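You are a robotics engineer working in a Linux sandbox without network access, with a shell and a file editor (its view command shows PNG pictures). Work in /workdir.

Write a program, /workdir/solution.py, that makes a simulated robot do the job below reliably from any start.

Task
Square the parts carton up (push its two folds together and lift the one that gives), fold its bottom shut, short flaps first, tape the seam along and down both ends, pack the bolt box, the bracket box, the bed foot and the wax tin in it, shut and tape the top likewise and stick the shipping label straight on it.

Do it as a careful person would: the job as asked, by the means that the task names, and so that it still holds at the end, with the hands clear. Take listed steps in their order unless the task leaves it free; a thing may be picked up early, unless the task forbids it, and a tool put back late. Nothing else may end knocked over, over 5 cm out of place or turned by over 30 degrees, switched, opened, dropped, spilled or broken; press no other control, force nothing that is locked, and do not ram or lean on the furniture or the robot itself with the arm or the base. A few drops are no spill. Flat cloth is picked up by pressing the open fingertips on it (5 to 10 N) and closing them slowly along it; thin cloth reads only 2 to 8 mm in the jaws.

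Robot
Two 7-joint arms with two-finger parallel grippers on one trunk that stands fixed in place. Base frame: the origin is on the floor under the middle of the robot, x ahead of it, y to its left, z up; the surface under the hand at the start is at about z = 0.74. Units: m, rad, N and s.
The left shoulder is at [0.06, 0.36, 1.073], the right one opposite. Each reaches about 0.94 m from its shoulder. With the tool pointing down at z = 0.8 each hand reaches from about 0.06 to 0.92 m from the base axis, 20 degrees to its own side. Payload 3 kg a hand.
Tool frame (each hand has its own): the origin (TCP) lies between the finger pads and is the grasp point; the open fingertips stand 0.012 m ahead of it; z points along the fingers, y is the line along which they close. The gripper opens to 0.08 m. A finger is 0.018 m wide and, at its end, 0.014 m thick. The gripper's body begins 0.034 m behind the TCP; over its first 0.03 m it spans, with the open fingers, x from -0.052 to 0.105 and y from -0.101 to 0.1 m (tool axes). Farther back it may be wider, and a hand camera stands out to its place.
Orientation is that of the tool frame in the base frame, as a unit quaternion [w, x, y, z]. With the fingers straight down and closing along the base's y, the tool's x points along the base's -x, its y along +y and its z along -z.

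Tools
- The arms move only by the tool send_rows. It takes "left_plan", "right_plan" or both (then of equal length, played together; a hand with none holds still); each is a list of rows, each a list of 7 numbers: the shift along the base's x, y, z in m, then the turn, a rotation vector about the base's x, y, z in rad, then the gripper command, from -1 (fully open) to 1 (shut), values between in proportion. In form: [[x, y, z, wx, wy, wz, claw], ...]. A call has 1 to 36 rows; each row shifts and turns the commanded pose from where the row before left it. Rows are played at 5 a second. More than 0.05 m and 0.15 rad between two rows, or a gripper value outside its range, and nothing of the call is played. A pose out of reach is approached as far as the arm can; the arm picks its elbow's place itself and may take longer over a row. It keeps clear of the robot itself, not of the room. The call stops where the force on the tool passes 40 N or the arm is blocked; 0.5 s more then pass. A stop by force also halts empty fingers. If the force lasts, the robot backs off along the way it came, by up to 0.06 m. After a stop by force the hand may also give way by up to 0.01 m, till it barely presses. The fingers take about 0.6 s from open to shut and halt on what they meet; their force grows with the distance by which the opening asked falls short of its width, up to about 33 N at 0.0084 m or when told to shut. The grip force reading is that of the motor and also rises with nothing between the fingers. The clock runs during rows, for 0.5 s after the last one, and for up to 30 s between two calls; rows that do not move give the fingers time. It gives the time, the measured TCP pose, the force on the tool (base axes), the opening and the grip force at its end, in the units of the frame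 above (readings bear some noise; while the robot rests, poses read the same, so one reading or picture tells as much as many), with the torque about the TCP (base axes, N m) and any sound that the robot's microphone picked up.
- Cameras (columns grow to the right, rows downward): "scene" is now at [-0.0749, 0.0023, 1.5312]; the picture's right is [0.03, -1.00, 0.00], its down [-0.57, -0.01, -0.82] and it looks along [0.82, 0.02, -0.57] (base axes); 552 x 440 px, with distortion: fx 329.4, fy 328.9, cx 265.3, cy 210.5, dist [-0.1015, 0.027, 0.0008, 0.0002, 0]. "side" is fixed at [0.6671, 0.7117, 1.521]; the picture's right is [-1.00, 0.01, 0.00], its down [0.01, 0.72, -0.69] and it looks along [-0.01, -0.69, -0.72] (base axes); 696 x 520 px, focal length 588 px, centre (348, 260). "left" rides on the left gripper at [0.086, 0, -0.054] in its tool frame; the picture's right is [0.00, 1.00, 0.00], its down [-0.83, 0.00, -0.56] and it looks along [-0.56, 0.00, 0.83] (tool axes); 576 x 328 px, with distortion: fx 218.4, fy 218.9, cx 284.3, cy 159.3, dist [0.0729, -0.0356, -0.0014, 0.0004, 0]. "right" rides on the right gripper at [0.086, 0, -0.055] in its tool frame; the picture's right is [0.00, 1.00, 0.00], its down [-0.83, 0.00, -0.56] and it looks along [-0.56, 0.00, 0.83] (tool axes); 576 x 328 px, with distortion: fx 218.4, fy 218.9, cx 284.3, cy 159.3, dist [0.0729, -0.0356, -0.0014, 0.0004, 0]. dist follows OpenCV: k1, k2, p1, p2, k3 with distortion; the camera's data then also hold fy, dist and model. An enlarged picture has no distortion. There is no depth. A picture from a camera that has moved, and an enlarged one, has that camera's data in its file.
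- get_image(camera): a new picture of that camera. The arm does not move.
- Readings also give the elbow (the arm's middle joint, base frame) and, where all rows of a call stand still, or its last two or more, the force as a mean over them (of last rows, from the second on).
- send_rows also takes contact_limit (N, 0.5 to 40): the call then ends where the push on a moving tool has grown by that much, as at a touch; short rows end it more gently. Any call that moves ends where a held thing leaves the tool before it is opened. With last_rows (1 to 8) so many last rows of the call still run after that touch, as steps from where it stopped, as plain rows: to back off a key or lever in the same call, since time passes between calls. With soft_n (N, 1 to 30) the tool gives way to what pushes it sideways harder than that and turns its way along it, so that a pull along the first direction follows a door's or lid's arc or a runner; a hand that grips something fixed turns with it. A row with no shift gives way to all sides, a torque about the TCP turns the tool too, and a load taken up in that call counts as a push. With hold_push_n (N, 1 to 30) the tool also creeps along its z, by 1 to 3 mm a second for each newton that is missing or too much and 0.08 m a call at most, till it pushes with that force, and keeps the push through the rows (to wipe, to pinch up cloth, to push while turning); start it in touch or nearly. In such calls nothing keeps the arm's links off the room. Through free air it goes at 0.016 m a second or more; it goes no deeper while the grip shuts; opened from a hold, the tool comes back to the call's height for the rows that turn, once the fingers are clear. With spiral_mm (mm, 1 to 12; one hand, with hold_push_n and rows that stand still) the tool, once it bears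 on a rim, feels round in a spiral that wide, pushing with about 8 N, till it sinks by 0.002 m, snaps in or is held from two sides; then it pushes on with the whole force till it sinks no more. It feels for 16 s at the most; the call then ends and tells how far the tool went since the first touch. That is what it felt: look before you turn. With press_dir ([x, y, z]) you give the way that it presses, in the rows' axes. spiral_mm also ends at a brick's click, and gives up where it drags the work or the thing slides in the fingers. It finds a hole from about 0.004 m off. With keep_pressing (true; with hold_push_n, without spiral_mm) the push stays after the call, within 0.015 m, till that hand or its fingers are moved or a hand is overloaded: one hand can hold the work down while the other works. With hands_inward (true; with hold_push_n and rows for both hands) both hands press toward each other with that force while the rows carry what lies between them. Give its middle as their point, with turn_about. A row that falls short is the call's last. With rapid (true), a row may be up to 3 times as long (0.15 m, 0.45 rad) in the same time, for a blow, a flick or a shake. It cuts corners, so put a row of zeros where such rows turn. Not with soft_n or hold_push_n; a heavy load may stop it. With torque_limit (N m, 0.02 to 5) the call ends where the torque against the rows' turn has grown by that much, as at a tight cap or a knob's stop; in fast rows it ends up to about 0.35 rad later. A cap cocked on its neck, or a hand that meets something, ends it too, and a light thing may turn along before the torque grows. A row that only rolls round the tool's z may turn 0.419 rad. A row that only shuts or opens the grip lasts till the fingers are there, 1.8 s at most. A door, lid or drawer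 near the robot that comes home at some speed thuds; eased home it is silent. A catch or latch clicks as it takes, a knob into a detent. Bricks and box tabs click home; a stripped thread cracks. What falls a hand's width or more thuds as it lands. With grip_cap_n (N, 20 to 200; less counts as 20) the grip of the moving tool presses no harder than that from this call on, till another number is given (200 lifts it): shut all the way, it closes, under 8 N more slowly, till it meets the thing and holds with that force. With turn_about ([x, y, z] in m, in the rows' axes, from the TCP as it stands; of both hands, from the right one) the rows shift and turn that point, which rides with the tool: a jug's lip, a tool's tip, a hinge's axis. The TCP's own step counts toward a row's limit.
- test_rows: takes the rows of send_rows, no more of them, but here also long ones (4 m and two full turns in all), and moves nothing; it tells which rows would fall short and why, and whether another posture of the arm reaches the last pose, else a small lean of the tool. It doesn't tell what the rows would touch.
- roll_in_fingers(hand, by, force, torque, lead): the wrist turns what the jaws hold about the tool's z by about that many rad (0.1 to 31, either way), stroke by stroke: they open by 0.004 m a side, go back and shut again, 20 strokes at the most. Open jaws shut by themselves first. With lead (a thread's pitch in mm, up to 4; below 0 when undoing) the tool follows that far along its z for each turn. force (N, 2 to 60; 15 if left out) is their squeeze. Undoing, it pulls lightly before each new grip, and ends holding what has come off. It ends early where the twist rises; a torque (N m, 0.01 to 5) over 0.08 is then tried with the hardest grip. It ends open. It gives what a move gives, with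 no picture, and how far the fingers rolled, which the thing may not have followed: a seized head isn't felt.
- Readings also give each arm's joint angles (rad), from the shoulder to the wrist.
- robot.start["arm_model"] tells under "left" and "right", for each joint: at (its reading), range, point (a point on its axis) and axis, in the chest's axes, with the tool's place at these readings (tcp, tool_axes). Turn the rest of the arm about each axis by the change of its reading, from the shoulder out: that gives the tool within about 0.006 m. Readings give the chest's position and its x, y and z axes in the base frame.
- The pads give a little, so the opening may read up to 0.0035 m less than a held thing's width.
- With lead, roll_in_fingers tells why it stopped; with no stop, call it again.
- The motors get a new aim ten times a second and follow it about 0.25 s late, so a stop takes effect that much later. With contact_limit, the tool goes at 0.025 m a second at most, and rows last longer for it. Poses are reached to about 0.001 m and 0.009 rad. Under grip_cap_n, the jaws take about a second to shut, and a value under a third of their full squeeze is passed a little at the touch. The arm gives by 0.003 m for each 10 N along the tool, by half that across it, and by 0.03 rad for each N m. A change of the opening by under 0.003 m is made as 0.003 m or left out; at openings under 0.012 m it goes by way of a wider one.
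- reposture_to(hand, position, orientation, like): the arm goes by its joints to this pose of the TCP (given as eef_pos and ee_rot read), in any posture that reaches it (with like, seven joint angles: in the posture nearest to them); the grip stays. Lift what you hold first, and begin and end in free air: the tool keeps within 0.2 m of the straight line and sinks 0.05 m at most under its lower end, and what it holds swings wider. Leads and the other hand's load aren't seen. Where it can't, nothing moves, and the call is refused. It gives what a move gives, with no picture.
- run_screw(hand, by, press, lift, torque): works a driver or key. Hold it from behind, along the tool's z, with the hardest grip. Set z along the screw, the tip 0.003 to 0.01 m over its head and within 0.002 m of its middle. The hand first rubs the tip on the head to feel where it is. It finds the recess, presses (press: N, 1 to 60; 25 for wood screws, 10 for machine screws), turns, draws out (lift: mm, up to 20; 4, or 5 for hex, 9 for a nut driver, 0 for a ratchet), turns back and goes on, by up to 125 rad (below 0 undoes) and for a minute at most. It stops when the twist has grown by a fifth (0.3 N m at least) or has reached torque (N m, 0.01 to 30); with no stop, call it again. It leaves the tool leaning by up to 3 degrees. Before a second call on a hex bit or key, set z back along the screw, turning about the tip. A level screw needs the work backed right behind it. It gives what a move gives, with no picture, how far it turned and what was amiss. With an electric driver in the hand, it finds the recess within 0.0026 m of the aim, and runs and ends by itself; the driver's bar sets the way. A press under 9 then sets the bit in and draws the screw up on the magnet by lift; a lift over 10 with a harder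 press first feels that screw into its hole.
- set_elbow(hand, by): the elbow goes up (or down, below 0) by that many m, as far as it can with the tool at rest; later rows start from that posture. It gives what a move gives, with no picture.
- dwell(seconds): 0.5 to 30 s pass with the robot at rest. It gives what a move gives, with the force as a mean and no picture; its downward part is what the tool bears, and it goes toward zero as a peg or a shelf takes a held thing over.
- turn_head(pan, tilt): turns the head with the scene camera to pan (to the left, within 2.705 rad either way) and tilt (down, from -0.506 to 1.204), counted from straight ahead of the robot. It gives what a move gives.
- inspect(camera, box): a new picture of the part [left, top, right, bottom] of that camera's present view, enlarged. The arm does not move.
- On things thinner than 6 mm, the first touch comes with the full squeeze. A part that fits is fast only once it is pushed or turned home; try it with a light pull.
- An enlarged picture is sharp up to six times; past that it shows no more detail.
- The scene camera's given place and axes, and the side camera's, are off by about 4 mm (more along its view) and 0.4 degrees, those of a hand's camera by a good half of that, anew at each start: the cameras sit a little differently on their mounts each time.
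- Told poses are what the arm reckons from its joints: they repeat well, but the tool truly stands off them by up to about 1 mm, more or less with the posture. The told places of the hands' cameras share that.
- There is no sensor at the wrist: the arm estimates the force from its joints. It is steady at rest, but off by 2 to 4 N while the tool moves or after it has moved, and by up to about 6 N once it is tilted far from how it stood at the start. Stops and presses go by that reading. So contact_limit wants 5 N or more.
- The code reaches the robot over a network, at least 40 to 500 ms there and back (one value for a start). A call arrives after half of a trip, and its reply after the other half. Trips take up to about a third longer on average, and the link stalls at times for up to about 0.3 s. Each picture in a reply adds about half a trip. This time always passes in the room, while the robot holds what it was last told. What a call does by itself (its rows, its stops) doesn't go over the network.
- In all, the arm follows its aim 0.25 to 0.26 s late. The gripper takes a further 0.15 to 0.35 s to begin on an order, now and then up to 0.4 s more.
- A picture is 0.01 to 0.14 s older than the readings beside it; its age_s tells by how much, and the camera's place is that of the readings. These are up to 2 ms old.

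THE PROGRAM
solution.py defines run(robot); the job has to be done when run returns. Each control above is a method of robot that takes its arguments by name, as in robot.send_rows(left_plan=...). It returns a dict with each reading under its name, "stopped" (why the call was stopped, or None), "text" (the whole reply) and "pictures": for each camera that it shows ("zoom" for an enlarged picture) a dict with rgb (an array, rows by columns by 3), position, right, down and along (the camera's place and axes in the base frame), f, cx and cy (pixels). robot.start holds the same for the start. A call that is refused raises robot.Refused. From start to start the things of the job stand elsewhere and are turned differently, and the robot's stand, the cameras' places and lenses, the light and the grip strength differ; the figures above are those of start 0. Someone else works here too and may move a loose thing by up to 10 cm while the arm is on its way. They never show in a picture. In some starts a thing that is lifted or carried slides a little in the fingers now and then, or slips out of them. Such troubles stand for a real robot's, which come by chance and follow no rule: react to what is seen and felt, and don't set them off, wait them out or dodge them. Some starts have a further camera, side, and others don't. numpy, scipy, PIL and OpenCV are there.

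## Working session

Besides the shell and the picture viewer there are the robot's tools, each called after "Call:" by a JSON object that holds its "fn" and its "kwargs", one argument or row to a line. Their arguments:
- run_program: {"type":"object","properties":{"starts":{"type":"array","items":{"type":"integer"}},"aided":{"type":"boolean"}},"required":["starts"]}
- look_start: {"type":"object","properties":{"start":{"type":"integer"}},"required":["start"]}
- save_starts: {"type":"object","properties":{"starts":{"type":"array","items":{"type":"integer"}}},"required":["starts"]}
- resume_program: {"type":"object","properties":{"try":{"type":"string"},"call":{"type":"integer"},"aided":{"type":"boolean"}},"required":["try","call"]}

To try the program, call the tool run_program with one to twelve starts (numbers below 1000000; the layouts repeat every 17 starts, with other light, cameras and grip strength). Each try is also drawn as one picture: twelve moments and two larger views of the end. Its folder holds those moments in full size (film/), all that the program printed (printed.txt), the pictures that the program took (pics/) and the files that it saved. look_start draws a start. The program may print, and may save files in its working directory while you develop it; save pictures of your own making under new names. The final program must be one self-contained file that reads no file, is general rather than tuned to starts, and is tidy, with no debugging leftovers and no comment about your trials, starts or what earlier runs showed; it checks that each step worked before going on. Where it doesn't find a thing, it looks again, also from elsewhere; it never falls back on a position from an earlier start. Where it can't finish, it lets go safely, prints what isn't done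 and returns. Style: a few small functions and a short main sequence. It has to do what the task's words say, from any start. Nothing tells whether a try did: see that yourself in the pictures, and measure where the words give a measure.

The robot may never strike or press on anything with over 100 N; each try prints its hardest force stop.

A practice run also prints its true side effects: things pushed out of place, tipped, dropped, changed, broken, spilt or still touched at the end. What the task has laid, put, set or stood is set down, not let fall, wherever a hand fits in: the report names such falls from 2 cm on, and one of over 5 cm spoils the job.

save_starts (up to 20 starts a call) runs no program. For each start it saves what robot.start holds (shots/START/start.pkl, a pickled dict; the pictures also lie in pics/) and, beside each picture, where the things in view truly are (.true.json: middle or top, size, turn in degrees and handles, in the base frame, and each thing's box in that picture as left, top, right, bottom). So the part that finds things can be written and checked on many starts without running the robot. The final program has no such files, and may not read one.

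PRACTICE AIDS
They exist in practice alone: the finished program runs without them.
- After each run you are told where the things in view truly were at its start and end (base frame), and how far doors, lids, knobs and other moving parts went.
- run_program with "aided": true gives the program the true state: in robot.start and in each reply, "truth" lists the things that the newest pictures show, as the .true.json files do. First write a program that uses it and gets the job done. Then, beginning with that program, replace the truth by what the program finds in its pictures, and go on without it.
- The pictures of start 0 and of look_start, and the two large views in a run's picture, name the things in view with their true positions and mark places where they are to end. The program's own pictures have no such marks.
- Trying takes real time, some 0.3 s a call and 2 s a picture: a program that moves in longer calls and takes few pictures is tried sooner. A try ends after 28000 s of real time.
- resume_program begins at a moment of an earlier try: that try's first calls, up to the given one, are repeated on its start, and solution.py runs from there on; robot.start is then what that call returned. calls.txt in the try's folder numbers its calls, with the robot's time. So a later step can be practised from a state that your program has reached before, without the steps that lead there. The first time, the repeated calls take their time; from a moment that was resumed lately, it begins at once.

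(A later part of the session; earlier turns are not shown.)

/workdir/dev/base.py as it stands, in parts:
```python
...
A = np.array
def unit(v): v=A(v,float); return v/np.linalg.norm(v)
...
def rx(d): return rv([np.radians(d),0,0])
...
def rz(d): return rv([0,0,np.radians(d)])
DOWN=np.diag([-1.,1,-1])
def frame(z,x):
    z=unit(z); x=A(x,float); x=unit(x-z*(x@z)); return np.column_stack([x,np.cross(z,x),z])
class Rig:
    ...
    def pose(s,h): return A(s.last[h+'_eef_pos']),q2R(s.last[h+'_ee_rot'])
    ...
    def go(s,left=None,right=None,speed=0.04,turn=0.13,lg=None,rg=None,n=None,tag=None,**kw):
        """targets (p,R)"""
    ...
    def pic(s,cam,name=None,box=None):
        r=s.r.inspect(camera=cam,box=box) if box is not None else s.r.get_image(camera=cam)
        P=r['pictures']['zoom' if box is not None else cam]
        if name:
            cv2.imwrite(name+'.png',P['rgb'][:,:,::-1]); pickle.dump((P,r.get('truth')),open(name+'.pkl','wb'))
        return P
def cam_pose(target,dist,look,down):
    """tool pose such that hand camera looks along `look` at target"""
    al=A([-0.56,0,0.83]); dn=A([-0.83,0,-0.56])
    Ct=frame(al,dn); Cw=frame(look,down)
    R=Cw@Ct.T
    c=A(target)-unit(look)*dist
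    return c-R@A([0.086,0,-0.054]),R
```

View /tmp/m1.png

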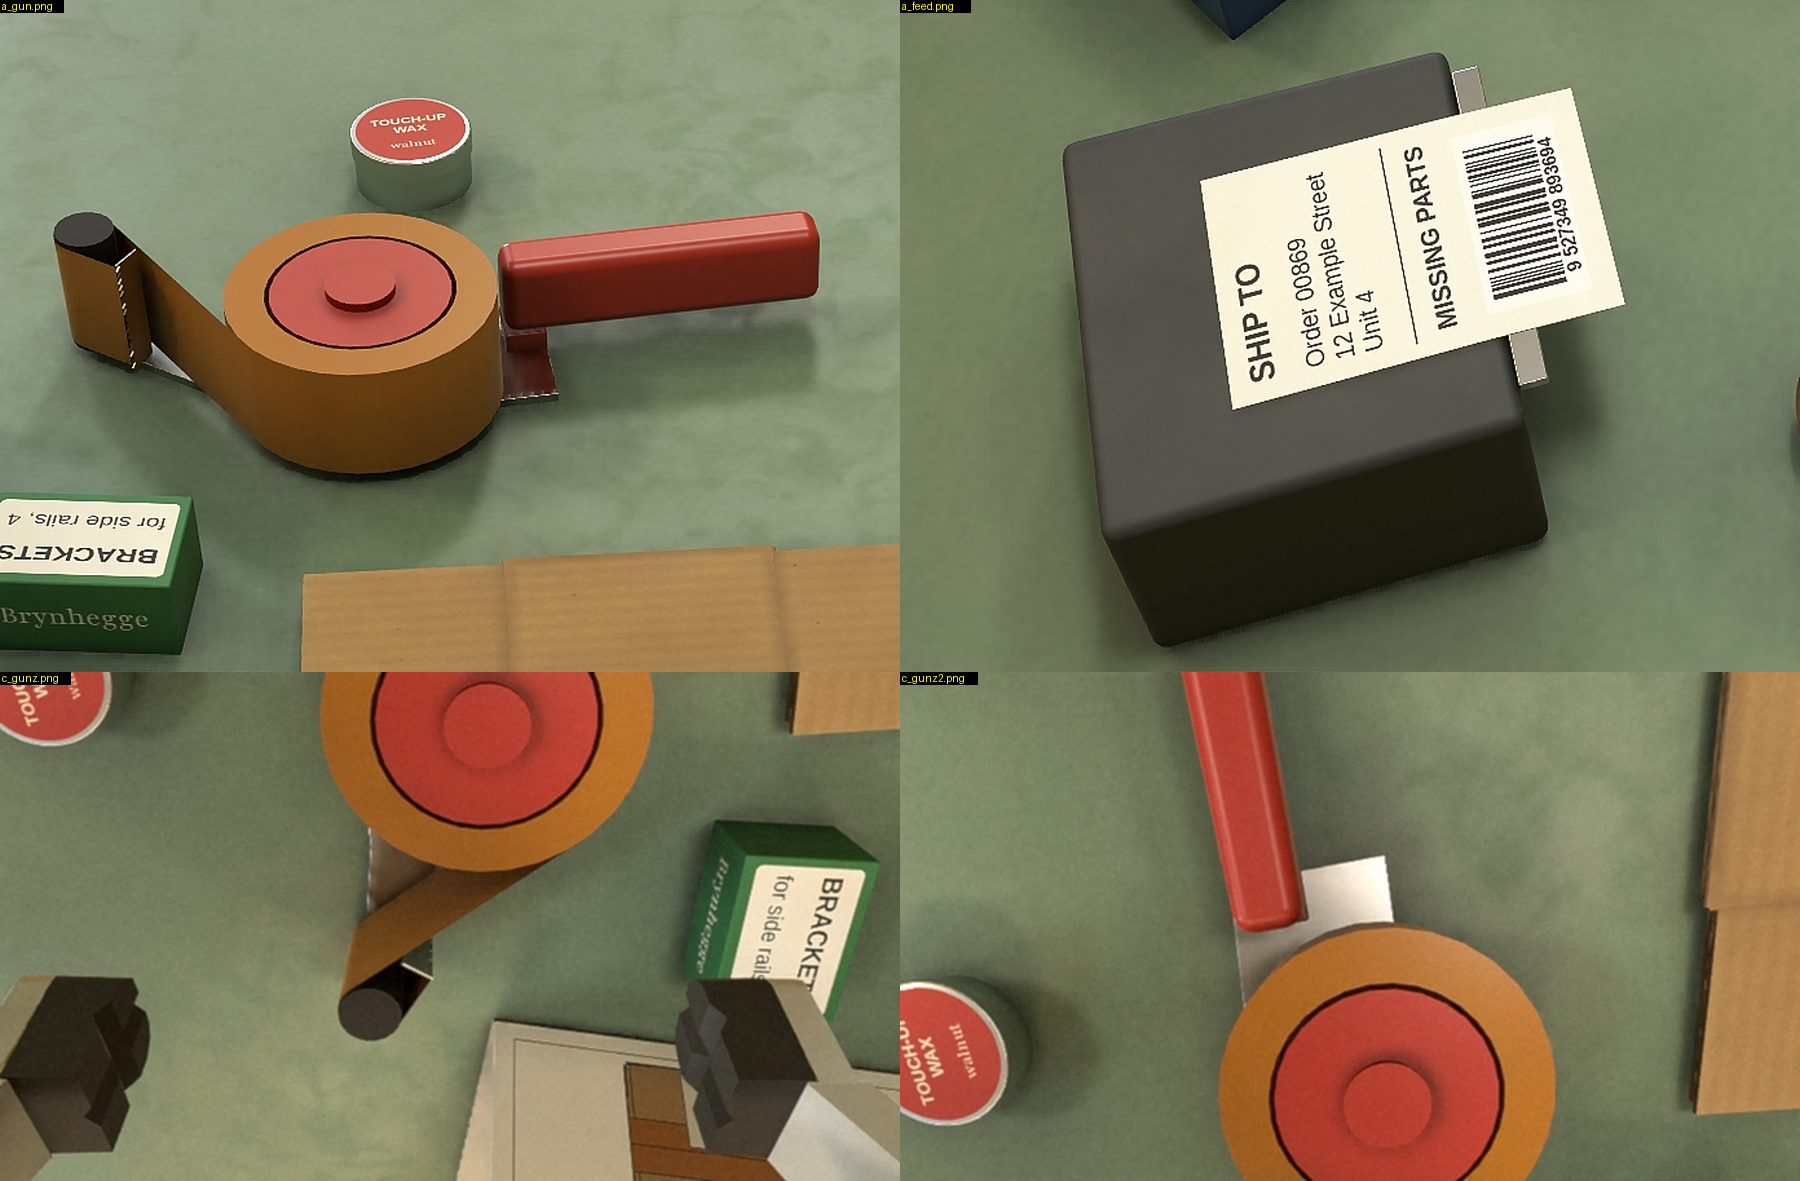

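View /tmp/m.png

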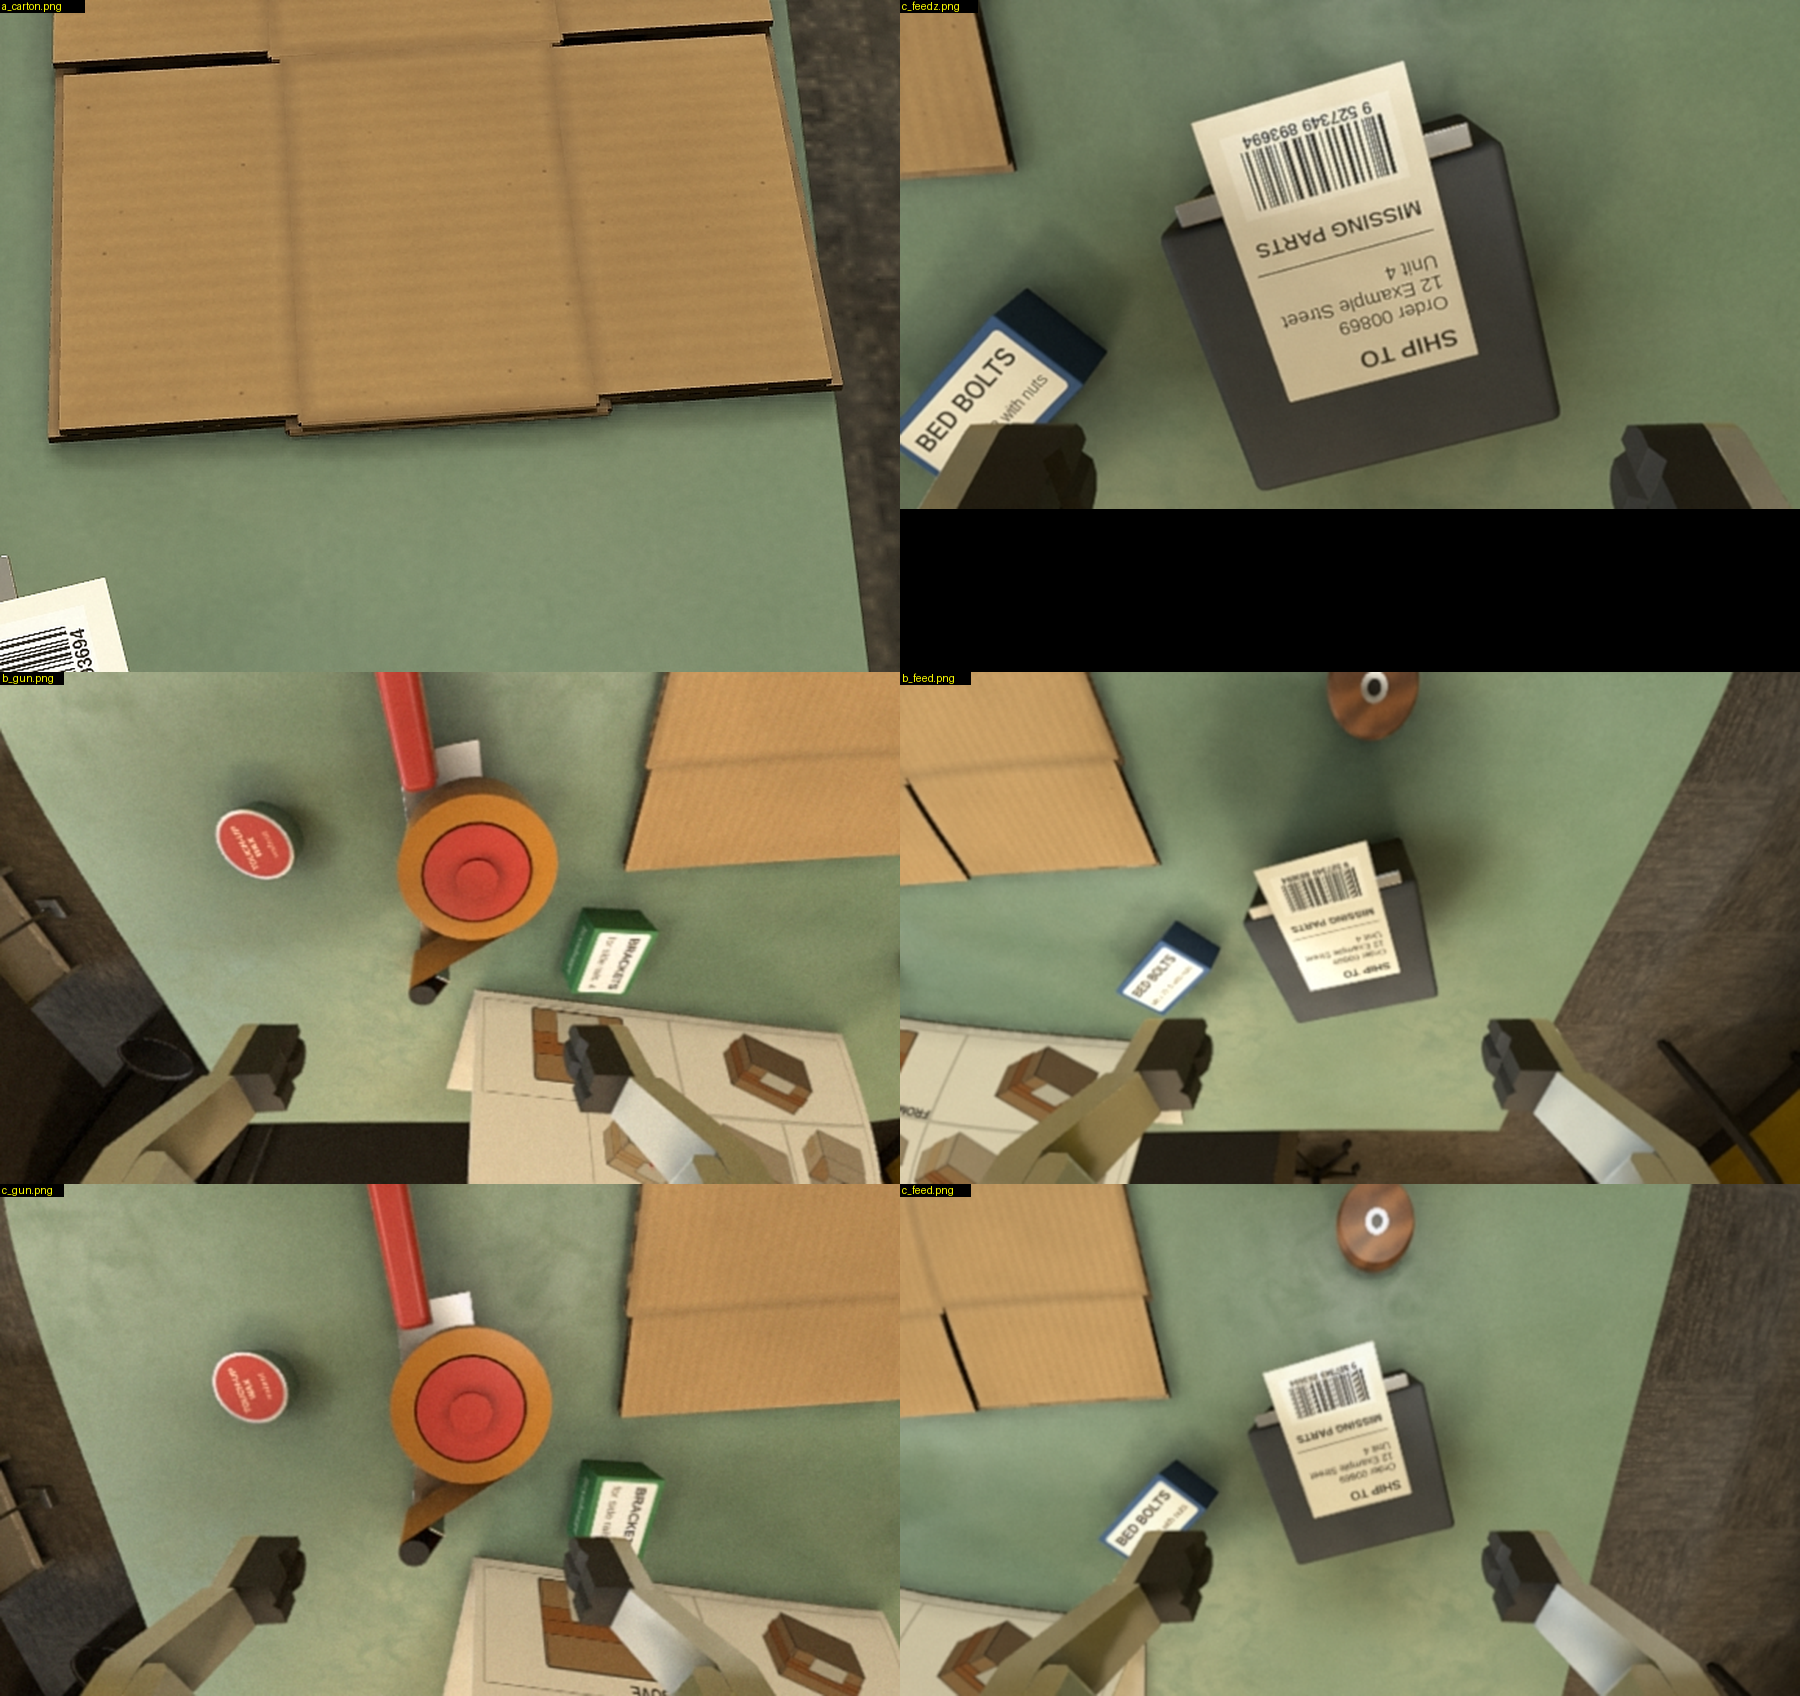

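```bash
cd /workdir; cat >> dev/base.py <<'EOF'
def truth(g,name=None,cams=('side','scene'),show=('carton',),full=False):
    T={}
    for c in cams:
        r=g.r.get_image(camera=c)
        t=r.get('truth') or []
        if isinstance(t,dict): t=t.get('things',[])
        for x in t: T[x['name']]=x
        if name: cv2.imwrite(f'{name}_{c}.png',r['pictures'][c]['rgb'][:,:,::-1])
    o=[]
    for k in sorted(T):
        x=T[k]
        if not any(w in k for w in show): continue
        kk=k.replace('parts carton ','').replace(' flap','').replace('bottom','B').replace('top','T').replace(' wall','W')
        if full: print('    ',x)
        elif 'now' in x: o.append(f"{kk}={x['now']:.0f}")
        elif 'centre' in x: o.append(f"{kk}:{x['centre']} y{x['yaw']} t{x['tilt']}")
    print('   T',name,f"t={r['t']:.1f}",'; '.join(o))
    return T
EOF
cat > dev/e2.py <<'EOF'
def run(robot):
    g=Rig(robot)
    x=0.715; yl=0.205; yr=-0.165
    # fingers close along base x, camera outward
    RL=rx(-40)@rz(-90)@DOWN   # tool x -> +y
    RR=rx(20)@rz(90)@DOWN
    print(RL,RR)
    def tip(p,R): return (A(p)-0.012*R[:,2],R)
    g.go(left=tip([x,yl+0.03,0.85],RL),right=tip([x,yr-0.03,0.85],RR),lg=1,rg=1)
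    g.go(left=tip([x,yl+0.02,0.749],RL),right=tip([x,yr-0.02,0.746],RR),speed=0.02)
    truth(g,'s0')
    g.go(left=tip([x,yl+0.008,0.749],RL),right=tip([x,yr-0.012,0.746],RR),speed=0.005)
    for i in range(8):
        g.go(right=tip([x,yr-0.010+i*0.002,0.746],RR),speed=0.002)
        truth(g,None,cams=('scene',))
        if abs(g.last['right_wrist_force'][1])>15: break
    truth(g,'s1')
    p0=g.pose('right')[0]+0.012*RR[:,2]
    for a in (5,10,20,30,45,60):
        a=np.radians(a)
        g.go(right=tip(p0+[0,0.149*(1-np.cos(a)),0.149*np.sin(a)],RR),speed=0.005)
        truth(g,'s2_%d'%np.degrees(a))
    p=g.pose('right')[0]
    g.go(right=(p+[0,-0.1,0.02],RR),speed=0.01)
    truth(g,'s3')
    robot.dwell(seconds=10)
    truth(g,'s4',full=True)
EOF
cat dev/base.py dev/e2.py > solution.py
```

```text
(no output)
```

Call:
{"fn": "run_program", "kwargs": {
  "starts": [5],
  "aided": true
}}

```text
start 5: the program crashed; ended at 6 s after 4 calls; force stops 1, the hardest at 43 N; side effects: pk gun is still touched; pk bolts is still touched; picture: runs/003_start5/film.png
truly, at the start (base frame, m): parts carton middle [0.715, 0.095, 0.742], turned -90.0 degrees; bolt box middle [0.692, 0.331, 0.756], turned 173.0 degrees; parts carton inside top [0.67, 0.095, 0.818], turned -90.0 degrees; bracket box middle [0.861, -0.474, 0.757], turned -27.0 degrees; bed foot middle [0.821, 0.45, 0.758], turned -124.0 degrees; wax tin middle [0.759, -0.483, 0.752], turned 63.0 degrees; shipping label middle [0.856, 0.33, 0.815], turned -90.0 degrees; parts carton left bottom flap middle [0.63, 0.13, 0.748], turned to 0.0 degrees (shut 90.0, open 0.0); red tape gun middle [0.764, -0.271, 0.769], turned 10.0 degrees; parts carton back bottom flap middle [0.626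, -0.055, 0.751], turned to 0.0 degrees (shut 90.0, open 0.0); parts carton front bottom flap middle [0.626, 0.095, 0.742], turned to 0.0 degrees (shut 90.0, open 0.0); parts carton left wall middle [0.715, 0.13, 0.748], turned to 2.0 degrees (shut 90.0, open 0.0); parts carton back wall middle [0.715, -0.055, 0.751], turned to 178.0 degrees (shut 90.0, open 0.0); parts carton back top flap middle [0.804, -0.055, 0.751], turned to 0.0 degrees (shut 90.0, open 0.0); parts carton left top flap middle [0.8, 0.13, 0.748], turned to 0.0 degrees (shut 90.0, open 0.0); label feeder middle [0.886, 0.33, 0.777], turned -90.0 degrees
truly, at the end (base frame, m): parts carton middle [0.715, 0.095, 0.742], turned -90.0 degrees; bolt box middle [0.691, 0.333, 0.756], turned 174.0 degrees; parts carton inside top [0.67, 0.095, 0.818], turned -90.0 degrees; bracket box middle [0.861, -0.474, 0.757], turned -27.0 degrees; bed foot middle [0.821, 0.45, 0.758], turned -124.0 degrees; wax tin middle [0.759, -0.483, 0.752], turned 63.0 degrees; shipping label middle [0.856, 0.33, 0.815], turned -90.0 degrees; red tape gun middle [0.764, -0.271, 0.769], turned 10.0 degrees; parts carton right wall middle [0.715, -0.09, 0.744], turned to 2.0 degrees (shut 90.0, open 0.0); parts carton left wall middle [0.715, 0.13, 0.748], turned to 2.0 degrees (shut 90.0, open 0.0); parts carton right bottom flap middle [0.63, -0.09, 0.744], turned to -0.0 degrees (shut 90.0, open 0.0); parts carton right top flap middle [0.8, -0.09, 0.744], turned to -0.0 degrees (shut 90.0, open 0.0); parts carton back wall middle [0.715, -0.055, 0.751], turned to 178.0 degrees (shut 90.0, open 0.0); parts carton left top flap middle [0.8, 0.13, 0.748], turned to 0.0 degrees (shut 90.0, open 0.0); parts carton left bottom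 flap middle [0.63, 0.13, 0.748], turned to 0.0 degrees (shut 90.0, open 0.0); parts carton back bottom flap middle [0.626, -0.055, 0.751], turned to 0.0 degrees (shut 90.0, open 0.0)
truly, parts that move: parts carton left bottom flap turns from 90 (shut) to 0 (open) degrees: 0 at the start, 0 to 0 on the way, 0 at the end; parts carton back bottom flap turns from 90 (shut) to 0 (open) degrees: 0 at the start, 0 to 0 on the way, 0 at the end; parts carton front bottom flap turns from 90 (shut) to 0 (open) degrees: 0 at the start, 0 to 0 on the way, 0 at the end; parts carton left wall turns from 90 (shut) to 0 (open) degrees: 2 at the start, 2 to 2 on the way, 2 at the end; parts carton back wall turns from 90 (shut) to 0 (open) degrees: 178 at the start, 178 to 178 on the way, 178 at the end; parts carton back top flap turns from 90 (shut) to 0 (open) degrees: 0 at the start, 0 to 0 on the way, 0 at the end; parts carton left top flap turns from 90 (shut) to 0 (open) degrees: 0 at the start, 0 to 0 on the way, 0 at the end; parts carton front top flap turns from 90 (shut) to 0 (open) degrees: 0 at the start, 0 to 0 on the way, 0 at the end
[[-0.      1.      0.    ]
 [ 0.766   0.     -0.6428]
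 [-0.6428 -0.     -0.766 ]] [[-0.     -1.      0.    ]
 [-0.9397  0.      0.342 ]
 [-0.342   0.     -0.9397]]
[1 t=3.2]  l: p=[0.7143 0.2419 0.8597] F=[-1.4  2.4  2.2] gap=0.0 r: p=[ 0.7153 -0.1985  0.8614] F=[ 1.5  0.9 -0.2] gap=0.0  
[2 t=5.2]  l: p=[0.7197 0.2387 0.7874] F=[ 0.2 -0.1  1.3] gap=0.0013 ERR 0.030 RERR 0.088 r: p=[ 0.7144 -0.1909  0.7719] F=[ 1.7 -0.8  0.8] gap=0.0 ERR 0.015  stopped in row 6 (left hand): the force on the tool passed its limit at 43 N (the readings are from after the stop); the commanded pose is now the measured one
Traceback (most recent call last):
  File "solution.py", line 102, in run
    truth(g,'s0')
    ~~~~~^^^^^^^^
  File "solution.py", line 90, in truth
    print('   T',name,f"t={r['t']:.1f}",'; '.join(o))
                           ~^^^^^
KeyError: 't'
```

```bash
cd /workdir; sed -i "s/f\"t={r\['t'\]:.1f}\",//" dev/base.py; cat > dev/e3.py <<'EOF'
def proj(P,p):
    d=A(p)-P['position']; z=d@P['along']
    return P['cx']+P['f']*(d@P['right'])/z, P['cy']+P['f']*(d@P['down'])/z
def run(robot):
    g=Rig(robot)
    S=robot.start['pictures']['side']
    c=S['position']
    p=A([0.5,0.25,0.95])
    v=unit(p-c)
    z=unit(np.cross(v,[1,0,0])); z=z if z[2]<0 else -z
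    g.go(right=([0.45,-0.45,1.1],DOWN))
    for nm,R,gr in (('y',frame(z,[-1,0,0]),1),('x',frame(z,-v),-1),('xc',frame(z,-v),1),('x2',frame(z,v),1)):
        g.go(left=(p,R),lg=gr,n=5)
        pp,RR=g.pose('left')
        u,w=proj(S,pp-RR[:,2]*0.1)
        P=g.pic('side','h_'+nm,box=[int(u-170),int(w-130),int(u+170),int(w+130)])
        pickle.dump((P,pp,RR),open('h_'+nm+'.pkl','wb'))
        u,w=proj(S,pp-RR[:,2]*0.02)
        P=g.pic('side','hz_'+nm,box=[int(u-60),int(w-45),int(u+60),int(w+45)])
        pickle.dump((P,pp,RR),open('hz_'+nm+'.pkl','wb'))
    # gun close-ups
    g.go(right=([0.75,-0.33,0.98],DOWN))
    for i,(t,d,look,dn) in enumerate([([0.9,-0.33,0.79],0.2,[0.5,0,-1],[1,0,0]),([0.80,-0.32,0.79],0.25,[0.3,0,-1],[1,0,0]),([0.68,-0.35,0.79],0.25,[0.,0,-1],[1,0,0]),([0.9,-0.33,0.79],0.2,[0.3,-0.5,-1],[1,0,0]),([0.9,-0.33,0.79],0.2,[0.3,0.6,-1],[1,0,0])]):
        g.go(right=cam_pose(t,d,look,dn))
        g.pic('right','g%d'%i)
        g.pic('right','gz%d'%i,box=[284-60,159-45,284+60,159+45])
    truth(g,'s',show=('gun',),full=True)
EOF
cat dev/base.py dev/e3.py > solution.py
```

```text
(no output)
```

Call:
{"fn": "run_program", "kwargs": {
  "starts": [0],
  "aided": true
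}}

```text
start 0: the program ran to its end; ended at 30 s after 31 calls; force stops 0; side effects: none; picture: runs/004_start0/film.png
truly, at the start (base frame, m): parts carton middle [0.671, 0.064, 0.742], turned -86.0 degrees; bolt box middle [0.893, 0.164, 0.756], turned 136.0 degrees; parts carton inside top [0.627, 0.061, 0.818], turned -86.0 degrees; bracket box middle [0.895, -0.18, 0.757], turned -3.0 degrees; bed foot middle [0.67, 0.346, 0.758], turned 161.0 degrees; wax tin middle [0.79, -0.465, 0.752], turned -170.0 degrees; shipping label middle [0.8, 0.323, 0.815], turned -74.0 degrees; parts carton left bottom flap middle [0.584, 0.094, 0.748], turned to 0.0 degrees (shut 90.0, open 0.0); parts carton left wall middle [0.669, 0.1, 0.748], turned to 2.0 degrees (shut 90.0, open 0.0); parts carton front bottom flap middle [0.583, 0.059, 0.742], turned to 0.0 degrees (shut 90.0, open 0.0); parts carton left top flap middle [0.754, 0.105, 0.748], turned to 0.0 degrees (shut 90.0, open 0.0); red tape gun middle [0.764, -0.321, 0.769], turned 10.0 degrees; parts carton back bottom flap middle [0.593, -0.091, 0.751], turned to 0.0 degrees (shut 90.0, open 0.0); parts carton front top flap middle [0.76, 0.07, 0.742], turned to 0.0 degrees (shut 90.0, open 0.0); parts carton back wall middle [0.681, -0.085, 0.751], turned to 178.0 degrees (shut 90.0, open 0.0); label feeder middle [0.83, 0.331, 0.777], turned -74.0 degrees
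truly, at the end (base frame, m): parts carton middle [0.671, 0.064, 0.742], turned -86.0 degrees; bolt box middle [0.893, 0.164, 0.756], turned 136.0 degrees; parts carton inside top [0.627, 0.061, 0.818], turned -86.0 degrees; bracket box middle [0.895, -0.18, 0.757], turned -3.0 degrees; bed foot middle [0.67, 0.346, 0.758], turned 161.0 degrees; wax tin middle [0.79, -0.465, 0.752], turned -170.0 degrees; shipping label middle [0.8, 0.323, 0.815], turned -74.0 degrees; red tape gun middle [0.764, -0.321, 0.769], turned 10.0 degrees; parts carton left bottom flap middle [0.584, 0.094, 0.748], turned to 0.0 degrees (shut 90.0, open 0.0); parts carton front bottom flap middle [0.583, 0.059, 0.742], turned to 0.0 degrees (shut 90.0, open 0.0); parts carton left wall middle [0.669, 0.1, 0.748], turned to 2.0 degrees (shut 90.0, open 0.0); parts carton right wall middle [0.684, -0.12, 0.744], turned to 2.0 degrees (shut 90.0, open 0.0); parts carton right top flap middle [0.768, -0.114, 0.744], turned to -0.0 degrees (shut 90.0, open 0.0); parts carton right bottom flap middle [0.599, -0.126, 0.744], turned to -0.0 degrees (shut 90.0, open 0.0); parts carton back wall middle [0.681, -0.085, 0.751], turned to 178.0 degrees (shut 90.0, open 0.0); parts carton back top flap middle [0.77, -0.079, 0.751], turned to 0.0 degrees (shut 90.0, open 0.0)
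truly, parts that move: parts carton left bottom flap turns from 90 (shut) to 0 (open) degrees: 0 at the start, 0 to 0 on the way, 0 at the end; parts carton left wall turns from 90 (shut) to 0 (open) degrees: 2 at the start, 2 to 2 on the way, 2 at the end; parts carton front bottom flap turns from 90 (shut) to 0 (open) degrees: 0 at the start, 0 to 0 on the way, 0 at the end; parts carton left top flap turns from 90 (shut) to 0 (open) degrees: 0 at the start, 0 to 0 on the way, 0 at the end; parts carton back bottom flap turns from 90 (shut) to 0 (open) degrees: 0 at the start, 0 to 0 on the way, 0 at the end; parts carton front top flap turns from 90 (shut) to 0 (open) degrees: 0 at the start, 0 to 0 on the way, 0 at the end; parts carton back wall turns from 90 (shut) to 0 (open) degrees: 178 at the start, 178 to 178 on the way, 178 at the end; parts carton back top flap turns from 90 (shut) to 0 (open) degrees: 0 at the start, 0 to 0 on the way, 0 at the end
[1 t=2.0]  r: p=[ 0.4497 -0.4505  1.0995] F=[-2.   0.  -2.2] gap=0.08  
[2 t=4.1]  l: p=[0.4997 0.2503 0.9505] F=[ 3.2  1.4 -1.2] gap=0.0  
[3 t=8.0]  l: p=[0.4996 0.2497 0.9506] F=[ 3.9  3.6 -0.7] gap=0.0795  
[4 t=11.1]  l: p=[0.5001 0.2509 0.9501] F=[ 3.1  2.3 -0.9] gap=0.0  
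[5 t=17.8]  l: p=[0.5002 0.2499 0.9499] F=[ 3.1  3.8 -0.4] gap=0.0  
[6 t=21.0]  r: p=[ 0.7507 -0.3294  0.9798] F=[-1.8 -0.4  0.7] gap=0.08  
[7 t=22.8]  r: p=[ 0.8448 -0.3294  0.9279] F=[-2.3 -0.4 -1.6] gap=0.08 ERR 0.050 RERR 0.042  
[8 t=24.5]  r: p=[ 0.7933 -0.3207  0.9529] F=[-2.1 -1.6  0.6] gap=0.08  
[9 t=26.1]  r: p=[ 0.7215 -0.35    0.9471] F=[-2.1  0.   0.5] gap=0.08  
[10 t=27.6]  r: p=[ 0.7337 -0.3449  0.9433] F=[-1.8 -0.2 -0.9] gap=0.08 ERR 0.197 RERR 0.496  
[11 t=28.8]  r: p=[ 0.735  -0.3453  0.9423] F=[-1.9  1.2  0. ] gap=0.08 ERR 0.191 RERR 0.612  
     {'name': 'red tape gun', 'centre': [0.764, -0.321, 0.769], 'size': [0.307, 0.125, 0.058], 'yaw': 10.0, 'tilt': 0, 'foot_top_z': [0.74, 0.798], 'handles': [[0.675, -0.354, 0.769]]}
   T s
```

```bash
cd /workdir; cat > dev/rect.py <<'EOF'
import numpy as np, cv2, pickle
def project(P,pts):
    d=np.asarray(pts,float)-P['position']
    z=d@P['along']; x=d@P['right']/z; y=d@P['down']/z
    if P.get('dist') is not None:
        k1,k2,p1,p2,k3=P['dist']; r2=x*x+y*y; s=1+k1*r2+k2*r2*r2+k3*r2**3
        x,y=x*s+2*p1*x*y+p2*(r2+2*x*x), y*s+p1*(r2+2*y*y)+2*p2*x*y
    return np.stack([P['cx']+P['f']*x,P['cy']+P.get('fy',P['f'])*y],-1)
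def rect(P,o,u,v,ur,vr,res,step=0.01,grid=True):
    us=np.arange(ur[0],ur[1],res); vs=np.arange(vr[0],vr[1],res)
    U,V=np.meshgrid(us,vs)
    uv=project(P,np.asarray(o)+U[...,None]*np.asarray(u)+V[...,None]*np.asarray(v)).astype(np.float32)
    im=cv2.remap(P['rgb'],uv[...,0],uv[...,1],cv2.INTER_CUBIC)[:,:,::-1].copy()
    if grid:
        ov=im.copy()
        for a in np.arange(np.ceil(ur[0]/step),ur[1]/step)*step:
            i=int(round((a-ur[0])/res)); cv2.line(ov,(i,0),(i,len(vs)),(255,255,0),1); cv2.putText(im,'%d'%round(a*1000),(i+1,12),0,0.35,(0,255,255))
        for a in np.arange(np.ceil(vr[0]/step),vr[1]/step)*step:
            i=int(round((a-vr[0])/res)); cv2.line(ov,(0,i),(len(us),i),(255,255,0),1); cv2.putText(im,'%d'%round(a*1000),(1,i-1),0,0.35,(0,255,255))
        im=cv2.addWeighted(im,0.75,ov,0.25,0)
    return im
EOF
cd runs/004_start0; cat > /tmp/a.py <<'EOF'
import sys; sys.path.insert(0,'/workdir/dev')
from rect import *
o=[]
for nm,ax in (('y',0),('x',1)):
    P,p,R=pickle.load(open(f'h_{nm}.pkl','rb'))
    o.append(rect(P,p,R[:,ax],R[:,2],(-0.14,0.16),(-0.3,0.03),0.00035,0.02))
a=np.hstack(o)
o=[]
for nm,ax in (('y',0),('xc',1)):
    P,p,R=pickle.load(open(f'hz_{nm}.pkl','rb'))
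    o.append(rect(P,p,R[:,ax],R[:,2],(-0.06,0.06),(-0.06,0.02),0.00014,0.01))
b=np.hstack(o)
w=min(a.shape[1],b.shape[1])
cv2.imwrite('/tmp/m.png',np.vstack([a[:,:w],b[:,:w]]))
EOF
python3 /tmp/a.py
```

```text
(no output)
```

View /tmp/m.png

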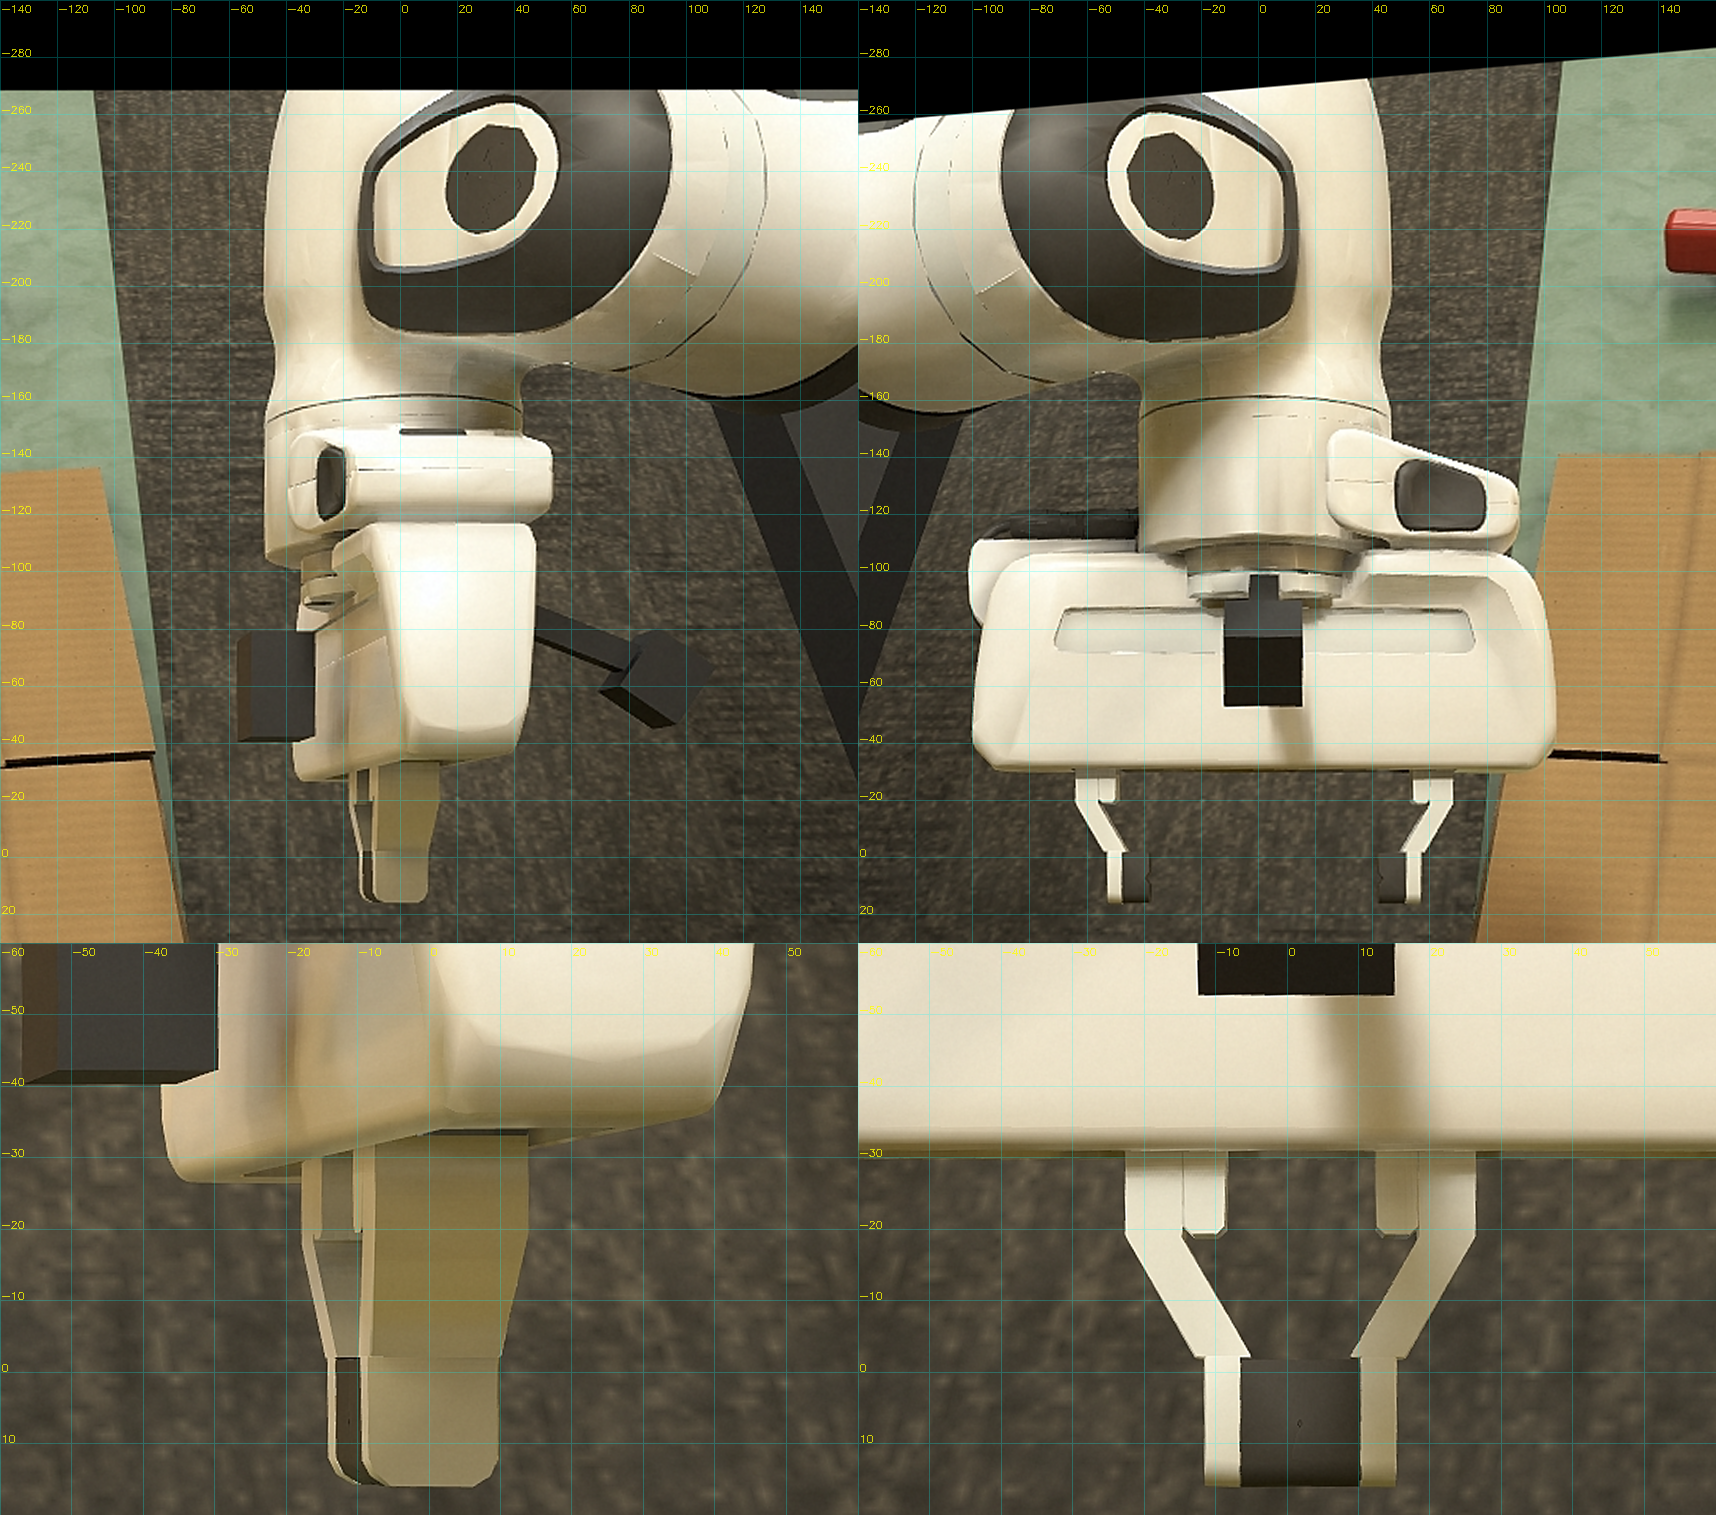

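```bash
cd /workdir/runs/004_start0; cat > /tmp/a.py <<'EOF'
import sys; sys.path.insert(0,'/workdir/dev')
from rect import *
a=np.radians(10); u=np.array([np.cos(a),np.sin(a),0]); v=np.array([-np.sin(a),np.cos(a),0])
o=[]
for nm,z in (('g1',0.795),('g2',0.784)):
    P,_=pickle.load(open(f'{nm}.pkl','rb'))
    o.append(rect(P,[0.764,-0.321,z],u,-v,(-0.17,0.17),(-0.08,0.08),0.00038,0.01))
a=np.hstack(o)
o=[]
for nm,z in (('gz0',0.795),):
    P,_=pickle.load(open(f'{nm}.pkl','rb'))
    o.append(rect(P,[0.764,-0.321,z],u,-v,(0.08,0.17),(0.0,0.075),0.0001,0.01))
    o.append(cv2.resize(P['rgb'][:,:,::-1],(900,o[0].shape[0])))
b=np.hstack(o)
w=min(a.shape[1],b.shape[1])
cv2.imwrite('/tmp/m.png',np.vstack([a[:,:w],b[:,:w]]))
EOF
python3 /tmp/a.py
```

```text
(no output)
```

View /tmp/m.png

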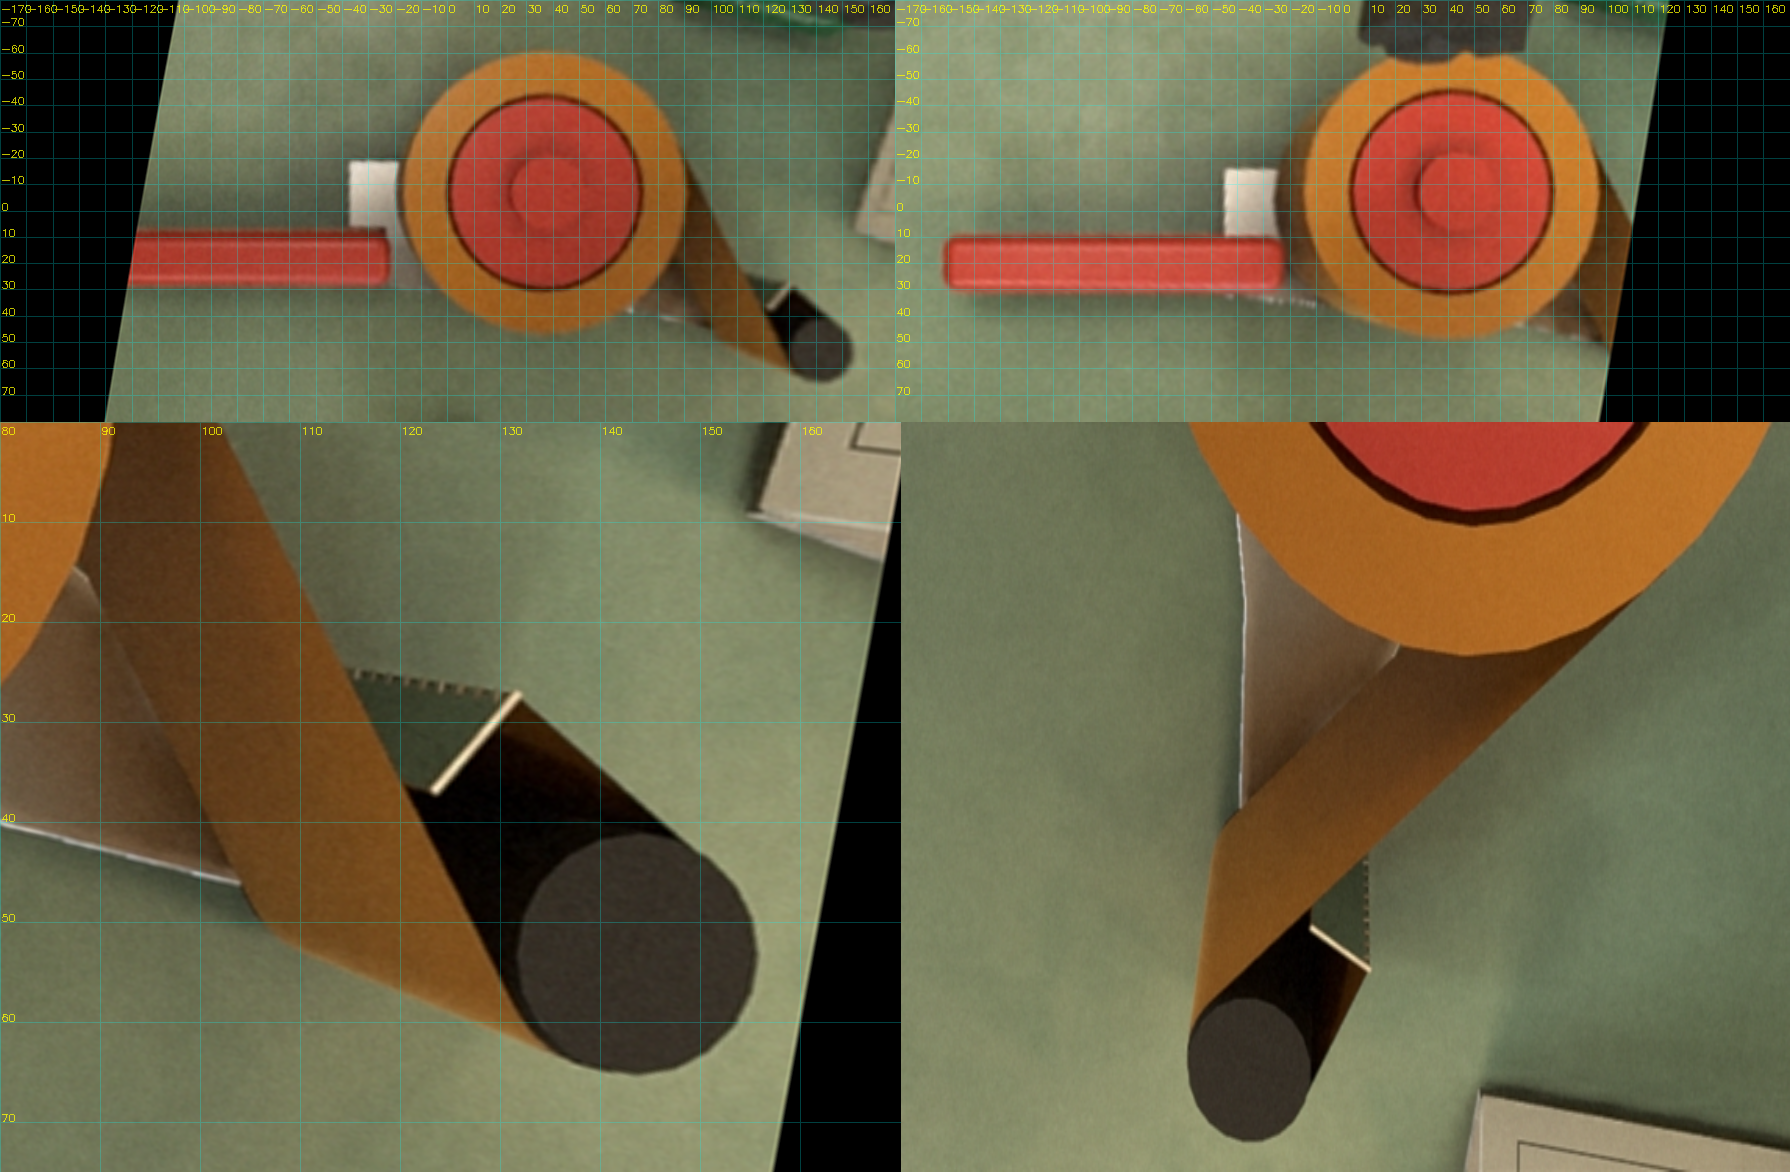

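```bash
cd /workdir; cat > dev/e2.py <<'EOF'
def run(robot):
    g=Rig(robot)
    def tip(p,R): return (A(p)-0.012*R[:,2],R)
    # drag
    g.go(left=tip([0.715,0.06,0.80],DOWN),right=([0.5,-0.4,1.0],DOWN))
    g.go(left=tip([0.715,0.06,0.76],DOWN))
    g.go(left=tip([0.715,0.06,0.74],DOWN),speed=0.002,contact_limit=7)
    truth(g,'d0')
    p=g.pose('left')[0]
    g.go(left=(p+[-0.085,0.03,0],DOWN),speed=0.01)
    g.go(left=(p+[-0.085,0.03,0.1],DOWN))
    T=truth(g,'d1')
    c=T['parts carton']['centre']
    x=c[0]; yl=c[1]+0.11; yr=c[1]-0.26
    RL=rx(-40)@rz(-90)@DOWN   # tool x -> +y
    RR=rz(90)@DOWN
    g.go(left=tip([x,yl+0.03,0.85],RL),right=tip([x,yr-0.03,0.85],RR),lg=1,rg=1)
    g.go(left=tip([x,yl+0.02,0.749],RL),right=tip([x,yr-0.02,0.743],RR),speed=0.02)
    truth(g,'s0')
    g.go(left=tip([x,yl+0.010,0.749],RL),right=tip([x,yr-0.014,0.743],RR),speed=0.005)
    for i in range(8):
        g.go(right=tip([x,yr-0.012+i*0.002,0.743],RR),speed=0.002)
        truth(g,None,cams=('scene',))
        if abs(g.last['right_wrist_force'][1])>15: break
    truth(g,'s1')
    p0=g.pose('right')[0]+0.012*RR[:,2]
    for a in (5,10,20,30,45,60,75,90):
        a=np.radians(a)
        g.go(right=tip(p0+[0,0.149*(1-np.cos(a)),0.149*np.sin(a)],RR),speed=0.005)
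        truth(g,'s2_%d'%round(np.degrees(a)))
    p=g.pose('right')[0]
    g.go(right=(p+[0,-0.15,0.02],RR),speed=0.01)
    truth(g,'s3')
    robot.dwell(seconds=10)
    truth(g,'s4',full=True)
EOF
cat dev/base.py dev/e2.py > solution.py
```

```text
(no output)
```

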